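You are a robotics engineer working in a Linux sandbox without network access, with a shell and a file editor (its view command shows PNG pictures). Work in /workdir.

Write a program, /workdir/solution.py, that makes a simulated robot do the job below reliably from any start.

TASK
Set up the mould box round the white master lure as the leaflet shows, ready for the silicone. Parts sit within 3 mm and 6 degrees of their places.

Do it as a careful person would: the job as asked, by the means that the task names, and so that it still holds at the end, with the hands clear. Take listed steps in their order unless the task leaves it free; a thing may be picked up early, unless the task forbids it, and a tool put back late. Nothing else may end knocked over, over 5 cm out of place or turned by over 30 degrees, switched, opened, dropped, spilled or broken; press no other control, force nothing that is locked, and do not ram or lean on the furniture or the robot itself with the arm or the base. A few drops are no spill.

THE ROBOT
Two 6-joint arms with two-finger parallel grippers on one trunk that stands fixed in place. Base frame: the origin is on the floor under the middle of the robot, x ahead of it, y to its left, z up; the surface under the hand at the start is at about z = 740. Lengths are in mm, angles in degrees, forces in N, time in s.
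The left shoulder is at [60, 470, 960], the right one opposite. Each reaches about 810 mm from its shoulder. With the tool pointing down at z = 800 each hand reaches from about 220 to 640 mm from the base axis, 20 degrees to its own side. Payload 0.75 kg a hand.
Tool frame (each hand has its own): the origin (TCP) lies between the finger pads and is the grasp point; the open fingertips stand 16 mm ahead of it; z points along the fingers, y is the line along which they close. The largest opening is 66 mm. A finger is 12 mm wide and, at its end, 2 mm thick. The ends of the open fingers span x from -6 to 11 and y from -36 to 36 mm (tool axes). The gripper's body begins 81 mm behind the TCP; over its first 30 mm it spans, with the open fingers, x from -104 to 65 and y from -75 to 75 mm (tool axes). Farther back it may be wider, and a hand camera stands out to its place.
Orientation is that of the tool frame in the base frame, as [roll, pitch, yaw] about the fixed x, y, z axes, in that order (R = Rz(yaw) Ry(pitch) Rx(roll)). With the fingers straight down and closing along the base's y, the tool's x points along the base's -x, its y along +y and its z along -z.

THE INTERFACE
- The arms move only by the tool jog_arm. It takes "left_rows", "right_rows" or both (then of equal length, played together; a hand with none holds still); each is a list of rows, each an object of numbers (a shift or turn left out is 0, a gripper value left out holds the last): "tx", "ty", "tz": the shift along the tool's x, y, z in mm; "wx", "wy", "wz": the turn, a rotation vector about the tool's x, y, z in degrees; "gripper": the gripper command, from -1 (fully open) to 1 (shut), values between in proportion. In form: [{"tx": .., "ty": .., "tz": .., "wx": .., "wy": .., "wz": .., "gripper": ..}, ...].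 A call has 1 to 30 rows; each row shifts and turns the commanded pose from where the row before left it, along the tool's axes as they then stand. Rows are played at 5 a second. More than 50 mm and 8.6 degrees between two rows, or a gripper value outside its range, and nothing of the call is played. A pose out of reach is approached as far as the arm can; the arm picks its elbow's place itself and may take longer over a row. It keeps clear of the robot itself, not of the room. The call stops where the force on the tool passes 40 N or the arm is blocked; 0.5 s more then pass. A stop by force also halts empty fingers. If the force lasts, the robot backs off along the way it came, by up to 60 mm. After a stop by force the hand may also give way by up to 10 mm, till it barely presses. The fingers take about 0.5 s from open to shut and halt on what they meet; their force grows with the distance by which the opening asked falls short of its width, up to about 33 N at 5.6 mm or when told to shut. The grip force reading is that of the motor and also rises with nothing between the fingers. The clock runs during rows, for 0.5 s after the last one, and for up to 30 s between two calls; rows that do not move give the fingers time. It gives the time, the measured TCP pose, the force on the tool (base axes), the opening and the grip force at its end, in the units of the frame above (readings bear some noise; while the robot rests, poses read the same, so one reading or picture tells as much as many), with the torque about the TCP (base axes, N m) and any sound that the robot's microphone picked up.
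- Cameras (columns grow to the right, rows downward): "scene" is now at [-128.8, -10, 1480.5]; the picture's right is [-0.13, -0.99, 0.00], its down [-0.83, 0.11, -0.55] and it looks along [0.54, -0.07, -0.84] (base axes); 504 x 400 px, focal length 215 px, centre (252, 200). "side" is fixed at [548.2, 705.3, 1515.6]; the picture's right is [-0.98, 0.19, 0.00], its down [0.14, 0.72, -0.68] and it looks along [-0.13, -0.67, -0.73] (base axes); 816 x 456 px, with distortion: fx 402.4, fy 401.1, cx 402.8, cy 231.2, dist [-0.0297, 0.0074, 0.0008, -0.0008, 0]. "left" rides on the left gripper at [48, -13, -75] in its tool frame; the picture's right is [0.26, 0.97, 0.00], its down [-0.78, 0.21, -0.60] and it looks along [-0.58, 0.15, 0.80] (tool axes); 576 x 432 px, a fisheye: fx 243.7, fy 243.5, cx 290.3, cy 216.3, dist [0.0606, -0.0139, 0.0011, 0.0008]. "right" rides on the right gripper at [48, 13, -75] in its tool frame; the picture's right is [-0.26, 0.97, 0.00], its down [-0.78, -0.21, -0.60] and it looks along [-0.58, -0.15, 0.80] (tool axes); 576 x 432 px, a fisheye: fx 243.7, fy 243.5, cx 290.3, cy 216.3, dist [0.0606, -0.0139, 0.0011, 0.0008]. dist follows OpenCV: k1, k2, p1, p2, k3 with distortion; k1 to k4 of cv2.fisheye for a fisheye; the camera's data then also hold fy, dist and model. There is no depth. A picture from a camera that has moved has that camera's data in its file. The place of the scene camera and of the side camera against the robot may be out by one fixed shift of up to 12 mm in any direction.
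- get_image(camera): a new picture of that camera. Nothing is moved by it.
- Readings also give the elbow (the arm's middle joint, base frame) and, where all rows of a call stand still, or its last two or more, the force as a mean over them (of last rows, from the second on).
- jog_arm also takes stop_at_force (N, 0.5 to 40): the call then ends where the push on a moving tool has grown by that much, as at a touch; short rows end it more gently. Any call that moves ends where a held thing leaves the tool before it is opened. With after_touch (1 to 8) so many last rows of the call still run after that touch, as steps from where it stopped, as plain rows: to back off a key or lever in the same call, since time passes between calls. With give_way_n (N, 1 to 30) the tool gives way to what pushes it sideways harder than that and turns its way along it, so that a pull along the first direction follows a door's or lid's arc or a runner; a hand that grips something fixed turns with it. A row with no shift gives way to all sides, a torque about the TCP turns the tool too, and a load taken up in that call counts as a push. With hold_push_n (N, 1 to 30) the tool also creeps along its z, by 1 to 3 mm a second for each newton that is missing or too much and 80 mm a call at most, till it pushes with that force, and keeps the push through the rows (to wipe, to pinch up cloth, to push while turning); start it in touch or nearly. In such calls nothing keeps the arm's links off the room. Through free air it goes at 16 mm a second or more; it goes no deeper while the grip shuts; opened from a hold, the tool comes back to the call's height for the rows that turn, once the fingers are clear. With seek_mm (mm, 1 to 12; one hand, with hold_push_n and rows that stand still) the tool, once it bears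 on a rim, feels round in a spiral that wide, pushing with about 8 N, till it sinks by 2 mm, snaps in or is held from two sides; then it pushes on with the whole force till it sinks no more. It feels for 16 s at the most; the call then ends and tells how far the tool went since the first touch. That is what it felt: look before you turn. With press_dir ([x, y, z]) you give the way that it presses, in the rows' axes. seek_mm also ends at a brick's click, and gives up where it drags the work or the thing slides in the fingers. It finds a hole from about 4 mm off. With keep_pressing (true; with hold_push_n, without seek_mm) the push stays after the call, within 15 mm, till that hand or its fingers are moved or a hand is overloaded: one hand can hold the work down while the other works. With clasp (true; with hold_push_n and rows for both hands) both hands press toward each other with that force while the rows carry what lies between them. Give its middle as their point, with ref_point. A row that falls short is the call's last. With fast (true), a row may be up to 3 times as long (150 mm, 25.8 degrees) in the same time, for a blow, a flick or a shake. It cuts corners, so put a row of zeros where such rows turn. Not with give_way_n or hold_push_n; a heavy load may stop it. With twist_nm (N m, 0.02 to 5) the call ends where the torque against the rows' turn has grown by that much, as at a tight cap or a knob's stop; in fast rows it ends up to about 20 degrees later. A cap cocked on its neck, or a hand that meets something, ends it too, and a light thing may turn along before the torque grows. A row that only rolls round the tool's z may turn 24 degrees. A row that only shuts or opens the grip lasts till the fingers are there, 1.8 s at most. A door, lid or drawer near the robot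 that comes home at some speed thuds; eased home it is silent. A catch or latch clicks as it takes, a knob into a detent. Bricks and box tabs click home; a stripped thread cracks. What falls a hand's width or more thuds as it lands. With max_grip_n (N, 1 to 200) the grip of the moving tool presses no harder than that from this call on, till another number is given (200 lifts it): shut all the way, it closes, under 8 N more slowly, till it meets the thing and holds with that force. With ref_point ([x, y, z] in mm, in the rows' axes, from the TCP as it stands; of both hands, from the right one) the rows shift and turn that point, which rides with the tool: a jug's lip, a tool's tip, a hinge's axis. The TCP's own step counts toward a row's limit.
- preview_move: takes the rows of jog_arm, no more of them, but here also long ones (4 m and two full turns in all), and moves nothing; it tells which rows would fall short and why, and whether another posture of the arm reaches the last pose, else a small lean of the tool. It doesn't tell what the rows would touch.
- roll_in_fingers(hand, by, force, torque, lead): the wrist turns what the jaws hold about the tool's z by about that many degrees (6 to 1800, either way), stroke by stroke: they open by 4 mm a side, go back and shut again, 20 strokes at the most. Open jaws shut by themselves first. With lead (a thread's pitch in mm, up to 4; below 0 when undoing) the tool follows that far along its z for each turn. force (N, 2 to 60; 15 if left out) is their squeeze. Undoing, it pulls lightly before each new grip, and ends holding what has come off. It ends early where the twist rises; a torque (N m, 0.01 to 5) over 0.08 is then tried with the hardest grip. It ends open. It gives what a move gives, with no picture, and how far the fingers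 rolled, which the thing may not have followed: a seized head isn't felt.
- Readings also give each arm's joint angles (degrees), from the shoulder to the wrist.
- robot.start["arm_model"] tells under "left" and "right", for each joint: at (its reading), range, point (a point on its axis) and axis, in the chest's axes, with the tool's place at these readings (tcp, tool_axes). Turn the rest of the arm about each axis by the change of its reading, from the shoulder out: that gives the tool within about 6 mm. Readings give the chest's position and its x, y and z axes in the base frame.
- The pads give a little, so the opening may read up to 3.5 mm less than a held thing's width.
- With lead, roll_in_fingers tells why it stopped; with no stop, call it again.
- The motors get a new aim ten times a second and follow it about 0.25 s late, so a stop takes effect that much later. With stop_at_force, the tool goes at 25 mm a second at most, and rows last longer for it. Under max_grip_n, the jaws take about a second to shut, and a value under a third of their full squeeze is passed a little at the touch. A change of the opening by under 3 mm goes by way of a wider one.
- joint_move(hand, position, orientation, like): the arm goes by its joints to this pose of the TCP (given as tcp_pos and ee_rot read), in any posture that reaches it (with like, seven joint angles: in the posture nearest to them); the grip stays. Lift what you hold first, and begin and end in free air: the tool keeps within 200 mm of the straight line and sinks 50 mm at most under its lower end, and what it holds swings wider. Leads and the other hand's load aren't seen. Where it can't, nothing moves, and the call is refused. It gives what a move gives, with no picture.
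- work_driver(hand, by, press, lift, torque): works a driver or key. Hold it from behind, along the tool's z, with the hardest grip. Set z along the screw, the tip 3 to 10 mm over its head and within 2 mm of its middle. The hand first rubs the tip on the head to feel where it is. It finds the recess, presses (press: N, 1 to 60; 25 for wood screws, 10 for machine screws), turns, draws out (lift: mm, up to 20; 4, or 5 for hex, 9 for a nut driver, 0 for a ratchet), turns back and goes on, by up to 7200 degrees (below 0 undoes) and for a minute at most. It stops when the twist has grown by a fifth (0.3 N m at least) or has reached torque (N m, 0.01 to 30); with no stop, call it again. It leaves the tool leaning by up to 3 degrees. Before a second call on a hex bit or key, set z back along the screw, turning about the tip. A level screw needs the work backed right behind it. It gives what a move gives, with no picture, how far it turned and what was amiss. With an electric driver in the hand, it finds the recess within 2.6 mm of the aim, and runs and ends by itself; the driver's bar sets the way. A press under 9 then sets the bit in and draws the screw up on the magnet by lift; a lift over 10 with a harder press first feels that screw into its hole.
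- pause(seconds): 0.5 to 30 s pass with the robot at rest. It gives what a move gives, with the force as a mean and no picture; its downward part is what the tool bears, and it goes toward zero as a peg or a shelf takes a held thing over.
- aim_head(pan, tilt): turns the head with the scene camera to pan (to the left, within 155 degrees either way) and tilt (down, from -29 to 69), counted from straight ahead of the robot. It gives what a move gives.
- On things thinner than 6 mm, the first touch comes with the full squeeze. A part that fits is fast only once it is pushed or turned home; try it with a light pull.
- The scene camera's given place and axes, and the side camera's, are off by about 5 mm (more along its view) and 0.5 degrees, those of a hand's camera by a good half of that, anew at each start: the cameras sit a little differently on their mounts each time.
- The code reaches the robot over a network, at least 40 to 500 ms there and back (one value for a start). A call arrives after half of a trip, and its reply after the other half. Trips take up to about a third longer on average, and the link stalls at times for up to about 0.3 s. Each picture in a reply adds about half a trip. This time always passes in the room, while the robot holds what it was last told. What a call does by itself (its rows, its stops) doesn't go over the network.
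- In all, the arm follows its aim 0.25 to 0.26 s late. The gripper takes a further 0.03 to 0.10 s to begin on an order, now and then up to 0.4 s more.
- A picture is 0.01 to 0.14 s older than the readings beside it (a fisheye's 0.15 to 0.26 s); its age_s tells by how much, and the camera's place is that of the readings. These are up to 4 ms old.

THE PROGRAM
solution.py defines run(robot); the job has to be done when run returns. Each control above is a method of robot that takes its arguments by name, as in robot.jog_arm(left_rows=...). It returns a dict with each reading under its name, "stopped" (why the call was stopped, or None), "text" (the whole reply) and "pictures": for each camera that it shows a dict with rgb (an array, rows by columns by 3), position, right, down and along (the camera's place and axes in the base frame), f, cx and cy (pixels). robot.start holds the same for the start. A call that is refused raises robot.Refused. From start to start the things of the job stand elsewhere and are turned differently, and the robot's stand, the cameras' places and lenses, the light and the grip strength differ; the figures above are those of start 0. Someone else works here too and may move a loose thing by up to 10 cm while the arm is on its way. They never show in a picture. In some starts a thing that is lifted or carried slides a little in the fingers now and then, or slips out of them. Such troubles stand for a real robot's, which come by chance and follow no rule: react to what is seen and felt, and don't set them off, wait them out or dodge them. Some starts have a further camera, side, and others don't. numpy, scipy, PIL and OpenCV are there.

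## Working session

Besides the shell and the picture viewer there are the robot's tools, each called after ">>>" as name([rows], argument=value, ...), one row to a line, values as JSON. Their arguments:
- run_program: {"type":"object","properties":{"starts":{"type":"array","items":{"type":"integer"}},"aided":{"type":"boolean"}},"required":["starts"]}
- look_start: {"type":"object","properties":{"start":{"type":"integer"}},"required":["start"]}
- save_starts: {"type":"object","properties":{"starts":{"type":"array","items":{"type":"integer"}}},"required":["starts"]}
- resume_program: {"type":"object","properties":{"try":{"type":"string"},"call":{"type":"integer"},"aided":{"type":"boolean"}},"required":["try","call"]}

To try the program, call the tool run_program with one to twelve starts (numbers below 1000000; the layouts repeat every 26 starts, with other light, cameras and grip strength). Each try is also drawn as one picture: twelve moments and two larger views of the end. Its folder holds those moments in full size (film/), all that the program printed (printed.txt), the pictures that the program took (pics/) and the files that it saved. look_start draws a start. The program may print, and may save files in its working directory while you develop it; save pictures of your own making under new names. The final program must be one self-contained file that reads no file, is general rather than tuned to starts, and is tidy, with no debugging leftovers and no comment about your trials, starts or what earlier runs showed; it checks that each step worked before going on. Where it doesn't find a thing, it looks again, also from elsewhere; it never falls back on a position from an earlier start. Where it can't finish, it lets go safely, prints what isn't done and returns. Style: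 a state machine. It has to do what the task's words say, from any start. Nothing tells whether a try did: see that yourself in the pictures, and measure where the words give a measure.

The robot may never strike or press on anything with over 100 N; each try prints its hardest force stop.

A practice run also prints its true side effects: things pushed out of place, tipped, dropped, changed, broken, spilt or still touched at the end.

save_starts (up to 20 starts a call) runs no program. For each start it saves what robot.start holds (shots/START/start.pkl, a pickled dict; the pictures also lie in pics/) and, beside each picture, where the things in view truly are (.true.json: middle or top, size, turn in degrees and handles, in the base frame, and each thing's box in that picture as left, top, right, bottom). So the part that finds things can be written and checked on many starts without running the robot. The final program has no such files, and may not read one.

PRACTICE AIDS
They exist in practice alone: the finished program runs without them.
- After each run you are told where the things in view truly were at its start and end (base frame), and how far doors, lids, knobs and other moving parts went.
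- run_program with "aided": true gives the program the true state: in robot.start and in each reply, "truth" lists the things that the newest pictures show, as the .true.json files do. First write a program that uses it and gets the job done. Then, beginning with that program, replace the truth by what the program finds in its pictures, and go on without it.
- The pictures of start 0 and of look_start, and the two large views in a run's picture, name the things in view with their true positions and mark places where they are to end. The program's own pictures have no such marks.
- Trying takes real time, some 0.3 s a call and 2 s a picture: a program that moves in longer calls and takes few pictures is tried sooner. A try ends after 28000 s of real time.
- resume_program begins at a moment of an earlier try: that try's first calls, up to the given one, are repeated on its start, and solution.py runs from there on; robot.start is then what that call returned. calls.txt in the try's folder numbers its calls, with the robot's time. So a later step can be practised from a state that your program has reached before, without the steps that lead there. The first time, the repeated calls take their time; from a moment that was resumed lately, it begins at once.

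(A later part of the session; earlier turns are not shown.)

```bash
cd /workdir && cat parts/60_planner.py parts/40_scene.py
```

```text
# ---------------------------------------------------------------- planning

CRUISE = 835.
EXTRA_LEG = 5.
TAKING, LEAVING = (16, 10, 6), (10, 7, 4.5)


class Stop(collections.namedtuple('Stop', 'arm pose grip askew width opening')):
    """A part's pose with the grip on it and the step by which the open fingers are askew to that."""

    @property
    def tool(self):
        return self.pose @ self.grip @ at_tip(self.askew)


def drawn_back(arm, tools):
    """The two poses by which a hand leaves a meeting with the other: back along its fingers, then off to its own side."""
    back = tools @ shift(0, 0, -RISE)
    return back, shift(0, -80 * HANDS[arm.hand], 0) @ back


def awkwardness(arm, tools, slack=0.):
    q, room = arm.joints_for(tools), from_robot(tools)
    allowed = np.all([room > 3] + [np.abs(q - refused).max(-1) > 10 for refused in arm.refused], 0)
    return np.where(allowed, strain(q, slack) + 3 * ramp(-room, -20, -3), np.inf)


def posture_costs(arm, kind, tools, widths, floor):
    """What speaks against each tool pose, apart from the things round it."""
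    low = np.array([(x, s * y, z, r) for s in (1, -1) for x, y, z, r in (
        (-1.2, 2, 16, 0), (9, 2, 16, 0), (17.5, 30, -51, 10), (-27, 9, -57, 0))] + [(50, 0, -88, 18), (-88, 0, -108, 18)])
    above = (tools[..., 2, :3] @ low[:, :3].T + tools[..., 2, 3:] - low[:, 3]).min(-1) - np.abs(tools[..., 2, 1]) * widths / 2 - floor
    lean = np.degrees(np.arccos(np.clip(-tools[..., 2, 2], -1, 1)))
    pitched = at_tip(np.r_[0, 0, 0, 0, -kind.pitch, 0])
    awkward = np.maximum(awkwardness(arm, tools), awkwardness(arm, shift(0, 0, kind.rise) @ tools @ pitched, 5))
    return np.where(above > -.6, awkward + (lean / 40) ** 2, np.inf)


def elbow_room(obstacles, arm, tool, width, margins):
    """The best opening with which to come down to, or go up from, a grip, and the cost of its tightness."""
    way = [shift(0, 0, z) @ tool for z in (0, 6, 14, 28, RISE)]
    body = obstacles.from_body(arm.hand, way[::2])
    if body < 3:
        return width, np.inf
    closed, options = obstacles.from_fingers(way[:1], width), []
    for margin in margins:
        opening = min(FULLY_OPEN, width + margin)
        room = min(closed, obstacles.from_fingers(way, opening))
        options.append(((max(4 - room, 0) / 2.2) ** 2 + (margins[0] - margin) / 8 if room > -.7 else np.inf, opening))
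        if room >= min(4, closed):
            break
    cost, opening = min(options)
    return opening, cost + (max(14 - body, 0) / 7) ** 2


class Station:
    """Poses at which a part may be taken or left, with the cost of each arm, symmetry and grip there."""

    def __init__(self, kind, poses, arms, obstacles, margins, held=None, skews=None):
        self.kind, self.poses, self.arms, self.obstacles, self.margins = kind, np.array(poses), arms, obstacles, margins
        self.lift = shift(0, 0, kind.drop * (margins is LEAVING))
        self.grips, self.widths, self.grip_costs = (
            (kind.grips, kind.widths, kind.grip_costs) if held is None else (held.grip[None], np.array([held.width]), 0))
        self.skews = np.zeros((len(poses), 3)) if skews is None else np.array(skews)
        holds = kind.symmetries[:, None] @ self.grips @ shift(TIP)
        self.costs = np.zeros((len(arms), len(poses), *holds.shape[:2]), np.float32)
        for some in (slice(first, first + 40) for first in range(0, len(poses), 40)):
            floors = (self.poses[some, 2, :3] @ kind.cloud.T + self.poses[some, 2, 3:]).min(1)[:, None, None]
            tips = self.lift @ self.poses[some, None, None] @ holds
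            tips[..., :3, :3] = np.array([rot(w) for w in self.skews[some]])[:, None, None] @ tips[..., :3, :3]
            for a, arm in enumerate(arms):
                self.costs[a, some] = posture_costs(arm, kind, tips @ shift(-TIP), self.widths, floors)
        self.costs += (norm(self.skews, axis=1) / 7 + 3 * self.skews.any(1))[:, None, None]
        self.best, self.stops = self.costs.min(2), {}

    def stop(self, a, k, g):
        """The stop for these choices; None if it had yet to be checked for room, which may have changed its cost."""
        s = self.costs[a, k, :, g].argmin()
        if (a, k, s, g) in self.stops:
            return self.stops[a, k, s, g]
        T, skew = self.poses[k] @ self.kind.symmetries[s], np.radians(norm(self.skews[k]))
        width = self.widths[g] / np.cos(skew) + 10 * np.tan(skew)
        stop = Stop(self.arms[a], T, self.grips[g], np.r_[0, 0, 0, self.skews[k] @ (T @ self.grips[g])[:3, :3]], self.widths[g], None)
        opening, cost = elbow_room(self.obstacles, stop.arm, self.lift @ stop.tool, width, self.margins)
        self.stops[a, k, s, g] = stop._replace(opening=opening)
        self.costs[a, k, s, g] += cost if opening > width + 3 else np.inf
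        self.best[a, k, g] = self.costs[a, k, :, g].min()
        return None

    def cheapest(self):
        while self.best.size and np.isfinite(self.best.min()):
            found = self.stop(*np.unravel_index((self.best + self.grip_costs).argmin(), self.best.shape))
            if found:
                return found
        return None

    def options(self, arm):
        """The cost and the best stop for each grip that the arm can use here."""
        a, found = self.arms.index(arm), []
        for g, grip_cost in enumerate(self.grip_costs):
            stop = None
            while not stop and np.isfinite(self.best[a, :, g].min()):
                stop = self.stop(a, self.best[a, :, g].argmin(), g)
            found += [(self.best[a, :, g].min() + grip_cost, stop)] * bool(stop)
        return found


def taking_station(scene, arms, part, but=()):
    kind, lying = part.kind, abs(part.pose[2, 2]) < .5
    skews = [Z * skew for skew in kind.skews if lying or kind.name != 'post' or abs(skew) < 20]
    skews += [part.pose[:3, 0] * roll for roll in kind.rolls[1:]]
    return Station(kind, [part.pose] * len(skews), arms, Obstacles(scene.things([part, *but])), TAKING, skews=skews)


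def free_spots(scene, part, count=1200):
    """Poses on bare, level ground in which the part stands upright, or rests as it does now, or lies if it is a peg on its head."""
    kind, ground, found = part.kind, Obstacles(scene.things([part])), []
    now = kind.levelled(part.pose[:3, :3])
    for R in [np.eye(3)] + [now] * int(now[2, 2] < .5) + [ry(90)] * int(now[2, 2] < -.5 and kind.name == 'peg'):
        cloud = kind.cloud @ R.T
        foot = np.vstack([cloud[:, :2] + 14 * unit(cloud[:, :2]), cloud[::3, :2], cloud[::3, :2] / 2, (0, 0)])
        xy = np.r_[RNG.uniform((260, -200), (600, 200), (3 * count, 2)), RNG.uniform((260, -520), (660, 460), (2 * count, 2))]
        spots = np.array([pose(rz(RNG.uniform(0, 360)), (x, y, 0)) for x, y in RNG.permutation(xy)])
        points = (foot @ spots[:, :2, :2].transpose(0, 2, 1) + spots[:, None, :2, 3]).reshape(-1, 2)
        floors = ground.floor(points).reshape(len(spots), -1)
        level = (np.ptp(floors, axis=1) < .5) & np.isin(floors[:, 0].round(), (TABLE, BOARD))
        for other in (other for other in scene.parts if other is not part):
            at = np.einsum('nij,ni->nj', spots[:, :2, :2], other.pose[:2, 3] - spots[:, :2, 3])
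            level &= (np.abs(at) > np.abs(cloud[:, :2]).max(0) + 24).any(1)
        spots[:, 2, 3] = floors[:, 0] - cloud[:, 2].min()
        found += list(spots[level][:max(150, 2 * count * 105 // (len(kind.symmetries) * len(kind.grips)))] @ pose(R))
    return found


def cheapest_chain(start, seat, spots=None):
    """The cost and the stops of the best way to the seat, by up to two spots where the part is set down between."""
    grip_costs = start.grip_costs
    while True:
        held, rested = [start.best.min(1) + grip_costs], []
        for _ in range(2 if spots and len(spots.poses) else 0):
            rested.append((held[-1][:, None] + spots.best).min((0, 2)) + EXTRA_LEG)
            held.append((rested[-1][:, None] + spots.best).min(1) + grip_costs)
        totals = np.array(held) + seat.best.min(1)
        if not np.isfinite(totals.min()):
            return np.inf, []
        legs, a, g = np.unravel_index(totals.argmin(), totals.shape)
        chain = [(seat, a, seat.best[a, :, g].argmin(), g)]
        for leg in reversed(range(legs)):
            k = (rested[leg] + spots.best[a, :, g]).argmin()
            chain.append((spots, a, k, g))
            a, g = np.unravel_index((held[leg] + spots.best[:, k]).argmin(), held[leg].shape)
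            chain.append((spots, a, k, g))
        chain.append((start, a, start.best[a, :, g].argmin(), g))
        stops = [station.stop(a, k, g) for station, a, k, g in reversed(chain)]
        if all(stops):
            return totals.min(), stops


def pairing_costs(kind, gives, takes):
    """The cost of each grip of one hand with each symmetry and grip of the other; infinite where the hands would meet."""
    def balls(stops, symmetries):
        sets = [(stop.grip, hand_balls(stop.width + 12)) for _, stop in stops]
        return np.array([[apply(S @ grip, b[:, :3]) for grip, b in sets] for S in symmetries], np.float32)

    radii, theirs = hand_balls(0)[:, 3], balls(takes, kind.symmetries)
    room = np.array([(cdist(theirs.reshape(-1, 3), own) - radii).min(1).reshape(theirs.shape[:3]) - radii
                     for own in balls(gives, [np.eye(4)])[0]]).min(3)
    costs = np.array([cost for cost, _ in gives])[:, None, None] + [cost for cost, _ in takes]
    return np.where(room > 3, costs + 2 * ramp(-room, -20, -3), np.inf)


def meeting_poses(grips, count=300):
    """Poses in the air for a part with the left and the right hand on it, each wrist toward its own side."""
    left, right = (apply(grip, (0, 0, -WRIST_TO_TCP)) for grip in grips)
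    across = unit(left - right)
    up = unit(np.cross(np.cross(across, left + right), across))
    R = Rotation.from_rotvec(RNG.normal(size=(count, 3)) * (20, 25, 25), degrees=True).as_matrix()
    poses = np.tile(np.eye(4), (count, 1, 1))
    poses[:, :3, :3] = R @ np.array([np.cross(across, up), across, up])
    poses[:, :3, 3] = RNG.uniform((330, -100, 860), (500, 100, 980), (count, 3))
    return poses


def plan_hand_over(scene, part, gives, taker, seat):
    """How the part is best passed to the other hand: the cost, the giver's choice, and both hands' stops in the air."""
    kind, giver = part.kind, gives[0][1].arm
    takes = seat.options(taker)
    if not takes and seat.options(giver):
        relays = [(cost, Stop(taker, None, grip, None, width, None)) for cost, grip, width in zip(kind.grip_costs, kind.grips, kind.widths)]
        takes = [(cost + EXTRA_LEG, stop) for cost, (_, stop) in zip(pairing_costs(kind, relays, seat.options(giver)).min((1, 2)), relays)]
    best, obstacles = (np.inf, None, None, None), Obstacles(scene.things([part]))
    costs = pairing_costs(kind, gives, takes) if takes else np.zeros(0)
    for flat in np.argsort(costs, axis=None)[:400]:
        i, s, j = np.unravel_index(flat, costs.shape)
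        if not costs[i, s, j] < best[0] - 1:
            break
        give, take, S = gives[i][1], takes[j][1], kind.symmetries[s]
        grips = {giver: give.grip, taker: S @ take.grip}
        poses = meeting_poses([grips[arm] for arm in seat.arms])
        awkward = sum(awkwardness(arm, tools) / 3 for arm, grip in grips.items() for tools in (poses @ grip, *drawn_back(arm, poses @ grip)))
        awkward[(poses[:, 2, :3] @ kind.cloud.T).min(1) + poses[:, 2, 3] < CRUISE] = np.inf
        T, cost = poses[awkward.argmin()], costs[i, s, j] + awkward.min()
        if cost < best[0] and min(obstacles.from_body(arm.hand, [T @ grip]) for arm, grip in grips.items()) > 20:
            best = cost, give, *(Stop(arm, at, stop.grip, np.zeros(6), stop.width, min(FULLY_OPEN, stop.width + 14))
                                 for arm, at, stop in ((giver, T, give), (taker, T @ S, take)))
    return best


Errand = collections.namedtuple('Errand', 'part place take spot passed')


def plan_detour(scene, arms, part, place, start, seat, limit):
    """A way for a part that no hand takes straight to its seat at less than the limit: by the table or from hand to hand."""
    if not part.kind.wall:
        spots = Station(part.kind, free_spots(scene, part), arms, start.obstacles, TAKING[:2])
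        stops = cheapest_chain(start, seat, spots)[1]
        if stops:
            return Errand(part, place, stops[0], stops[1].pose if len(stops) > 2 else None, False)
    ways = [plan_hand_over(scene, part, start.options(giver), taker, seat) for giver, taker in (arms, arms[::-1]) if start.options(giver)]
    cost, take, _, _ = min(ways, key=lambda way: way[0], default=(np.inf,) * 4)
    return Errand(part, place, take, None, True) if cost + EXTRA_LEG < limit else None


def plan(scene, arms, parts, places):
    """Shares out the parts among the places; gives the errand to do first."""
    starts = [taking_station(scene, arms, part) for part in parts]
    around = Obstacles(scene.things(parts if len(parts) == 1 else ()))
    seats = [Station(place.kind, scene.seats(place), arms, around, LEAVING) for place in places]
    chains = [[cheapest_chain(start, seat) for seat in seats] for start in starts]
    costs = np.array([[min(cost, 2 * EXTRA_LEG + 4) for cost, _ in row] for row in chains])
    for i, j in sorted(zip(*linear_sum_assignment(costs)), key=lambda pair: -costs[pair]):
        cost, stops = chains[i][j]
        errand = cost > EXTRA_LEG + 1 and plan_detour(scene, arms, parts[i], places[j], starts[i], seats[j], cost)
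        if errand or stops:
            return errand or Errand(parts[i], places[j], stops[0], None, False)
    return None


def plan_clearing(scene, arms, part):
    """A loose neighbour that keeps the hands from a part, with the errand that takes it well out of the way."""
    loose = sorted((other for other in scene.parts if not other.place), key=lambda other: norm(other.pose[:3, 3] - part.pose[:3, 3]))
    for other in loose[1:4] * (not taking_station(scene, arms, part).cheapest()):
        if taking_station(scene, arms, part, [other]).cheapest():
            busy = np.array([thing.pose[:3, 3] for thing in scene.parts])
            spots = sorted(free_spots(scene, other), key=lambda T: -norm(busy - T[:3, 3], axis=1).min())
            start = taking_station(scene, arms, other)
            stops = cheapest_chain(start, Station(other.kind, spots[:len(spots) // 3], arms, start.obstacles, TAKING[:2]))[1]
            if stops:
                return Errand(other, None, stops[0], stops[1].pose, False)
    return None


def carried_points(arm):
    tips = [TIP + (x, y, 0) for x in (-5, 5) for y in (-35, 35)]
    return np.vstack([tips, apply(arm.hold, arm.part.kind.cloud)]) if arm.part else np.array(tips)


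def raised(arm, q, height):
    """The posture straight above q in which all that the hand carries is at least so high."""
    T = arm.tool_at(q)
    lift = height - apply(T, carried_points(arm))[:, 2].min()
    if lift < 3:
        return q
< truncated lines 264-274 >


def route(things, arm, goal):
    """Joint waypoints that lead over all the things to the goal."""
    obstacles, ways = Obstacles(things), []
    ends = min(way_room(obstacles, arm, [q, q]) for q in (arm.joints, goal))
    far = norm(arm.tool_at(goal)[:3, 3] - arm.tool[:3, 3]) > 40 or np.abs(goal - arm.joints).max() > 12
    for detour, height in itertools.product((0, .5, 1), (0, CRUISE, CRUISE + 40, CRUISE + 90)[int(far):]):
        first, last = raised(arm, arm.joints, height), raised(arm, goal, height)
        middle = raised(arm, (first + last) / 2 * (1 - detour) + detour * np.r_[(first + last)[0] / 2, arm.home[1:3], (first + last)[3:] / 2], height)
        way = [first, *[middle] * (detour > 0), last, last, goal]
        room = way_room(obstacles, arm, [arm.joints] + way)
        crossing = way_room(obstacles, arm, way[:-1])
        if room > min(8, ends - 1.5) and crossing > (18 if far else min(8, ends - 1.5)):
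            return way
        ways.append((min(room + 8, crossing), way))
    room, way = max(ways, key=lambda option: option[0])
    if room < 4:
        raise Setback('there is no clear way for the arm')
    return way


def viewpoint(scene, arms, points, distances, but=(), eye=None, count=3000):
    """The arm and tool pose that show the most of the points, from the nearest or else from the given eye."""
    options = []
    for arm in arms:
        leans = Rotation.from_rotvec(RNG.normal(size=(count, 3)) * (20, 20, 0), degrees=True)
        tools = np.tile(np.eye(4), (count, 1, 1))
        tools[:, :3, :3] = (leans * Rotation.from_rotvec(RNG.uniform(-180, 180, (count, 1)) * Z, degrees=True)).as_matrix() @ DOWN
        ahead = np.c_[np.full(count, 30), np.zeros(count), RNG.uniform(*distances, count) - 75]
        aimed = RNG.choice(points, count) - np.einsum('nij,nj->ni', tools[:, :3, :3], ahead)
        tools[:, :3, 3] = aimed if eye is None else eye - tools[:, :3, :3] @ arm.mount[:3, 3]
        costs = awkwardness(arm, tools)
        options += [(arm, tools[i], costs[i]) for i in np.flatnonzero(costs < 2)[:120]]

    def gain(option, blockers=()):
        arm, tool, cost = option
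        view = arm.imagine(tool)
        near = np.minimum(1.2 * distances[0] / norm(points - view.eye, axis=1), 1) ** 2
        return (view.sees(points, blockers, 2) * near).sum() / (1 + .15 * cost)

    obstacles = Obstacles(scene.things())
    clear = (o for o in sorted(options, key=gain, reverse=True)
             if min(obstacles.from_fingers([o[1]], FULLY_OPEN), obstacles.from_body(o[0].hand, [o[1]])) > 20)
    best = max(itertools.islice(clear, 12), key=lambda o: gain(o, scene.things(but)), default=None)
    return best and best[:2]


# ---------------------------------------------------------------- kinds of part and how they are gripped

RISE = 45.
Pinch = collections.namedtuple('Pinch', 'at facings width cost tilts', defaults=[55])


class Kind:
    """A kind of part.

    rims: the heights over its seat at which it passes an edge; pinches: where and how it may be gripped;
    skews, rolls: the angles by which the fingers may be askew to it, about the vertical and about its length;
    drop: the height from which it may be left to settle; pitch: the angle at which it is fed in, one corner first;
    blind: the cost of a grip that shows the camera no end of it.
    """

    def __init__(self, name, shape, rims, symmetries, pinches, skews=(), rolls=(), drop=0, pitch=0, blind=0):
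        self.name, self.shape, self.rims, self.drop, self.pitch, self.wall = name, shape, rims, drop, pitch, 'wall' in name
        self.skews, self.rolls = ([0] + [sign * a for a in angles for sign in (1, -1)] for angles in (skews, rolls))
        self.rise = max(RISE, rims[0] + 14)
        self.symmetries = np.array([pose(R) for R in symmetries])
        self.faces = np.r_[np.eye(3), -np.eye(3)] if len(shape.skin) else shape.solids[0].planes[:, :3]
        cloud = np.vstack([shape.corners, shape.creases[::2, :3], shape.skin[::20, :3]])
        chosen = [0]
        while len(chosen) < 60:
            chosen.append(norm(cloud[:, None] - cloud[chosen], axis=2).min(1).argmax())
        self.cloud = cloud[chosen]
        choices = [(pinch, facing, tilt) for pinch in pinches for facing in pinch.facings
                   for tilt in range(-pinch.tilts, pinch.tilts + 1, 5)]
        self.grips = np.array([pose(facing @ ry(tilt) @ DOWN, pinch.at) @ shift(-TIP) for pinch, facing, tilt in choices])
        self.widths = np.array([pinch.width for pinch, _, _ in choices])
        sights = np.array([apply(inv(grip), self.cloud) for grip in self.grips]) - CAMERA_AT
        aside = np.degrees(np.arctan2(sights[..., 0], sights[..., 2])).max(1)
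        self.grip_costs = np.array([pinch.cost for pinch, _, _ in choices]) + blind * ramp(aside, 4, 14)

    def levelled(self, R):
        """The attitude nearest to R in which the part rests on level ground."""
        return turn_onto(min(self.faces @ R.T, key=lambda face: face[2]), -Z) @ R


def turns(count):
    return [rz(360 * i / count) for i in range(count)]


def wall_pinches(along_top, lying):
    """Grips on a wall's top edge, and across its face for when it lies flat."""
    return ([Pinch((x, 0, z), turns(1), 4.6, abs(x) / 60 + (z - 10) / 10) for x in along_top for z in (10, 15)]
            + [Pinch((x, y, 0), [rx(90) @ R for R in turns(2)], 50, 6 - y, tilts) for x in lying for y, tilts in ((1.5, 10), (0, 35))])


ACROSS, ALONG, SKEWS = turns(2), turns(4)[1::2], (15, 30, 45)
BELLY_UP = [R @ ry(2) @ rx(180) @ ry(-2) for R in ACROSS]
KINDS = {kind.name: kind for kind in (
    Kind('bed', BED, [RECESS_DEPTH], turns(1), [Pinch((x, 0, -1), ACROSS, 58, abs(x) / 15) for x in (0, 15, -15, 35, -35)],
         rolls=(5, 10), drop=3),
    Kind('lure', LURE, [7], turns(1),
         [Pinch((x, y, z), facings, width, abs(x + 18) / 12) for z, facings in ((-4, ACROSS), (4, BELLY_UP))
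          for x, y, width in ((-12, 0, 36), (-25, 0, 37), (4, -.5, 34), (-50, -1.5, 30))], skews=SKEWS, drop=6, blind=1),
    Kind('wedge', WEDGE, [POCKET_DEPTH], turns(1), [Pinch((2, 0, 0), ACROSS, 17, 0), Pinch((0, 0, 0), ALONG, 28, 0)], skews=SKEWS[:2]),
    Kind('peg', PEG, [HOLE_DEPTH], turns(24), [Pinch((x, 0, 2), turns(1), 8.3, abs(x) / 4, 75) for x in (0, 1.5, -1.5)]
         + [Pinch((0, 0, -2), [rx(180)], 8.3, 1)]),
    Kind('post', POST, [SOCKET_DEPTH + BED_RISE, SOCKET_DEPTH], turns(4) + [R @ rx(180) for R in turns(4)],
         [Pinch((0, 0, z), turns(1), 19.7, cost, 90) for z, cost in ((13, 0), (19, .3), (3, .8))] + [Pinch((0, 0, 0), [rx(90)], 62, 6, 90)],
         skews=SKEWS),
    Kind('long wall', LONG_WALL, [62 - SOCKET_DEPTH, BED_RISE], turns(2), wall_pinches((-75, -60, -45, -20, 0, 20, 45), (0, 35, -35)),
         skews=SKEWS[:1], rolls=(4, 8), pitch=3.8, blind=3),
    Kind('short wall', SHORT_WALL, [62 - SOCKET_DEPTH, BED_RISE], turns(2), wall_pinches((0, 8, -8, 16, -16), (0, 14, -14)),
         skews=SKEWS[:1], pitch=12))}


class Part:
    """A part with its pose, the fixture that it moves with, the place that it has been put in, and whether it has tumbled."""

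    def __init__(self, kind, T, on=None, tumbled=False):
        self.kind, self.pose, self.on, self.place, self.tumbled = KINDS[kind], T, on, None, tumbled or T[2, 2] < .5


class Place:
    """Where a part belongs, in the frame of the plate or of the bed."""

    def __init__(self, kind, on, at, yaws=(0,)):
        self.kind, self.on, self.poses, self.part = KINDS[kind], on, [pose(rz(yaw), at) for yaw in yaws], None

    def outward(self, base):
        return unit(base[:3, :2] @ self.poses[0][:2, 3])


def places_in_order():
    """The leaflet's steps after the plate, each a list of places."""
    return [[Place('bed', 'plate', (0, 0, PLATE_TOP - RECESS_DEPTH + 8), (0, 180))],
            [Place('lure', 'bed', (-9.5, 2, BED_TOP + LURE_RISE))],
            [Place('wedge', 'bed', (83.9, 0, BED_TOP - POCKET_DEPTH + 9.5))],
            [Place('peg', 'bed', (x, y, BED_TOP - HOLE_DEPTH + 10.5)) for x, y in HOLES],
            [Place('post', 'plate', (x, y, PLATE_TOP - SOCKET_DEPTH + 31)) for x, y in SOCKETS],
            [Place('long wall', 'plate', (0, y, PLATE_TOP + 25)) for y in (32, -32)],
            [Place('short wall', 'plate', (x, 0, PLATE_TOP + 25), (90,)) for x in (103, -103)]]


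# ---------------------------------------------------------------- the table and what is in the way on it

def finger_cloud():
    points = np.vstack([polyhedron(solid.points, 5 if i == 0 else 12)[:, :3] for i, solid in enumerate(FINGERS[1].solids)])
    return np.vstack([FINGERS[1].solids[0].points, points[np.unique((points / 5).round(), axis=0, return_index=True)[1]]])


FINGER_CLOUD = finger_cloud()
HAND_BALLS = np.array([(x, y, -96, 16) for x in (-16, 16) for y in np.linspace(-62, 62, 7)]
                      + [(x, y, z, 18) for x, z in ((-88, -108), (-74, -122)) for y in (-8, 8)]
                      + [(-45, 0, -122, 24), (0, 0, -130, 42), (0, 0, -170, 42), (0, 0, -205, 46)], float)
FINGER_BALLS = np.array([(4, 1, 12, 6), (3.5, 2.5, 3, 8), (2.5, 5, -9, 10.5), (1, 9, -24, 15), (0, 14, -42, 21), (0, 18, -64, 25)])
GUARD_BALLS = np.array([(0, 0, -40, 72), (-90, 0, -125, 38), (0, 0, -200, 46)], float)
LEAFLET_HALF, LEAFLET_LENGTH, LEAFLET_LEAN = 208., 290., 25.
LEAFLET = Shape([Solid([(x, y, z) for y in (-LEAFLET_HALF, LEAFLET_HALF)
                        for x, _, z in (0 * X, 220 * X, ry(LEAFLET_LEAN) @ Z * LEAFLET_LENGTH)])],
                [apply_to_creases(pose(ry(LEAFLET_LEAN - 90)), rim(rectangle(LEAFLET_LENGTH / 2, LEAFLET_HALF, (LEAFLET_LENGTH / 2, 0)), 0, Z, 6))])
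TABLE_WIDTH, TABLE_CORNER = 1200., 180.
TABLE_OUTLINE = np.array([(0, 0), (560, 0), (560, TABLE_WIDTH), *circle(TABLE_CORNER, (TABLE_CORNER, TABLE_WIDTH - TABLE_CORNER), 24)[6:13]])
ROOM = Shape([Solid([(x * (1 + (x == 560)), y, z) for x, y in TABLE_OUTLINE for z in (-60, 0)]), block((-600, 1200), (-100, 0), (-60, 900))],
             [edge[None] for edge in rim(TABLE_OUTLINE, 0, Z, 8) if edge[0] < 559])
ROBOT = Shape([block((-600, 135), (-700, 700), (0, 865))])


def from_robot(tools):
    """How far the hand stays outside the zone that the robot keeps free round its own stand."""
    x, _, z = np.moveaxis(tools[..., :3, :3] @ GUARD_BALLS[:, :3].T + tools[..., :3, 3:], -2, 0)
    return (np.hypot(np.maximum(x - 160, 0), np.maximum(z - 850, 0)) - GUARD_BALLS[:, 3]).min(-1)


def hand_balls(opening):
    """Middles and radii of balls that take in either hand, in its tool frame."""
    half = np.vstack([FINGER_BALLS + (0, opening / 2, 0, 0), (50, 13, -88, 18)])
    return np.vstack([HAND_BALLS, half, half * (1, -1, 1, 1)])


class Scene:
    """What is known to stand where."""

    def __init__(self):
        self.fixtures = {'robot': (ROBOT, np.eye(4))}
        self.parts, self.dropped = [], set()
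        self.steps = places_in_order()

    @property
    def places(self):
        return sum(self.steps, [])

    def next_places(self):
        """The empty places of the first step that is not done."""
        return next(filter(None, ([place for place in places if not place.part] for places in self.steps)), [])

    def parts_of(self, kind):
        return [part for part in self.parts if part.kind is kind]

    def pose_of(self, fixture):
        return self.fixtures[fixture][1]

    def move(self, fixture, T):
        """Takes a fixture to a new pose, with the parts on it."""
        shape, old = self.fixtures[fixture]
        self.fixtures[fixture] = shape, T
        for part in self.parts:
            if part.on == fixture:
                part.pose = T @ inv(old) @ part.pose

    def base_of(self, place):
        return self.pose_of('plate') if place.on == 'plate' else self.parts_of(KINDS['bed'])[0].pose

    def seats(self, place):
        return [self.base_of(place) @ T for T in place.poses]

    def assembly(self):
        """The plate and the upper edges of what is seated in it, as one shape, and the parts that went into that."""
        parts = [part for part in self.parts if part.place and part.place.on == 'plate']
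        solids, creases = list(PLATE.solids), [PLATE.creases]
        for part in parts:
            T = inv(self.pose_of('plate')) @ part.pose
            edges = apply_to_creases(T, part.kind.shape.creases)
            solids += [Solid(apply(T, solid.points)) for solid in part.kind.shape.solids]
            creases.append(edges[edges[:, 2] > edges[:, 2].max() - 1])
        return Shape(solids, creases), parts

    def things(self, but=()):
        """Shape and pose of everything, leaving out the named fixtures and the given parts."""
        return ([thing for name, thing in self.fixtures.items() if name not in but]
                + [(part.kind.shape, part.pose) for part in self.parts if part not in but])


class Obstacles:
    """Convex solids in the base frame, for quick distances."""

    def __init__(self, things):
        solids = [(solid, T) for shape, T in things for solid in shape.solids]
        self.planes = [solid.planes @ inv(T) for solid, T in solids]
        corners = [apply(T, solid.points) for solid, T in solids]
        self.low, self.high = np.array([c.min(0) for c in corners]), np.array([c.max(0) for c in corners])

    def distance(self, points, within=25.):
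        """Each point's distance from the nearest solid, up to a limit."""
        found = np.full(len(points), within)
        for i in np.flatnonzero(((points.min(0) - within < self.high) & (points.max(0) + within > self.low)).all(1)):
            outside = np.maximum(self.low[i] - points, points - self.high[i]).max(1)
            near = outside < found
            if near.any():
                d = (points[near] @ self.planes[i][:, :3].T + self.planes[i][:, 3]).max(1)
                found[near] = np.minimum(found[near], np.maximum(d, outside[near]))
        return found

    def floor(self, points):
        """The height of the highest surface at each point's x and y."""
        found = np.zeros(len(points))
        for planes, low, high in zip(self.planes, self.low, self.high):
            inside = np.flatnonzero(((points[:, :2] > low[:2]) & (points[:, :2] < high[:2])).all(1))
            if len(inside):
                up = planes[:, 2] > -1e-3
                z = -(points[inside, :2] @ planes[:, :2].T + planes[:, 3]) / np.where(up, np.maximum(planes[:, 2], 1e-3), planes[:, 2])
                top = z[:, up].min(1)
                found[inside] = np.maximum(found[inside], top * (top > z[:, ~up].max(1)))
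        return found

    def from_fingers(self, tools, opening):
        points = np.vstack([(FINGER_CLOUD + (0, opening / 2, 0)) * (1, side, 1) for side in (1, -1)])
        return self.distance(np.vstack([apply(T, points) for T in tools])).min()

    def from_body(self, hand, tools):
        balls = np.vstack([HAND_BALLS, (50, 13 * HANDS[hand], -88, 18)])
        return (self.distance(np.vstack([apply(T, balls[:, :3]) for T in tools]), 70) - np.tile(balls[:, 3], len(tools))).min()
```

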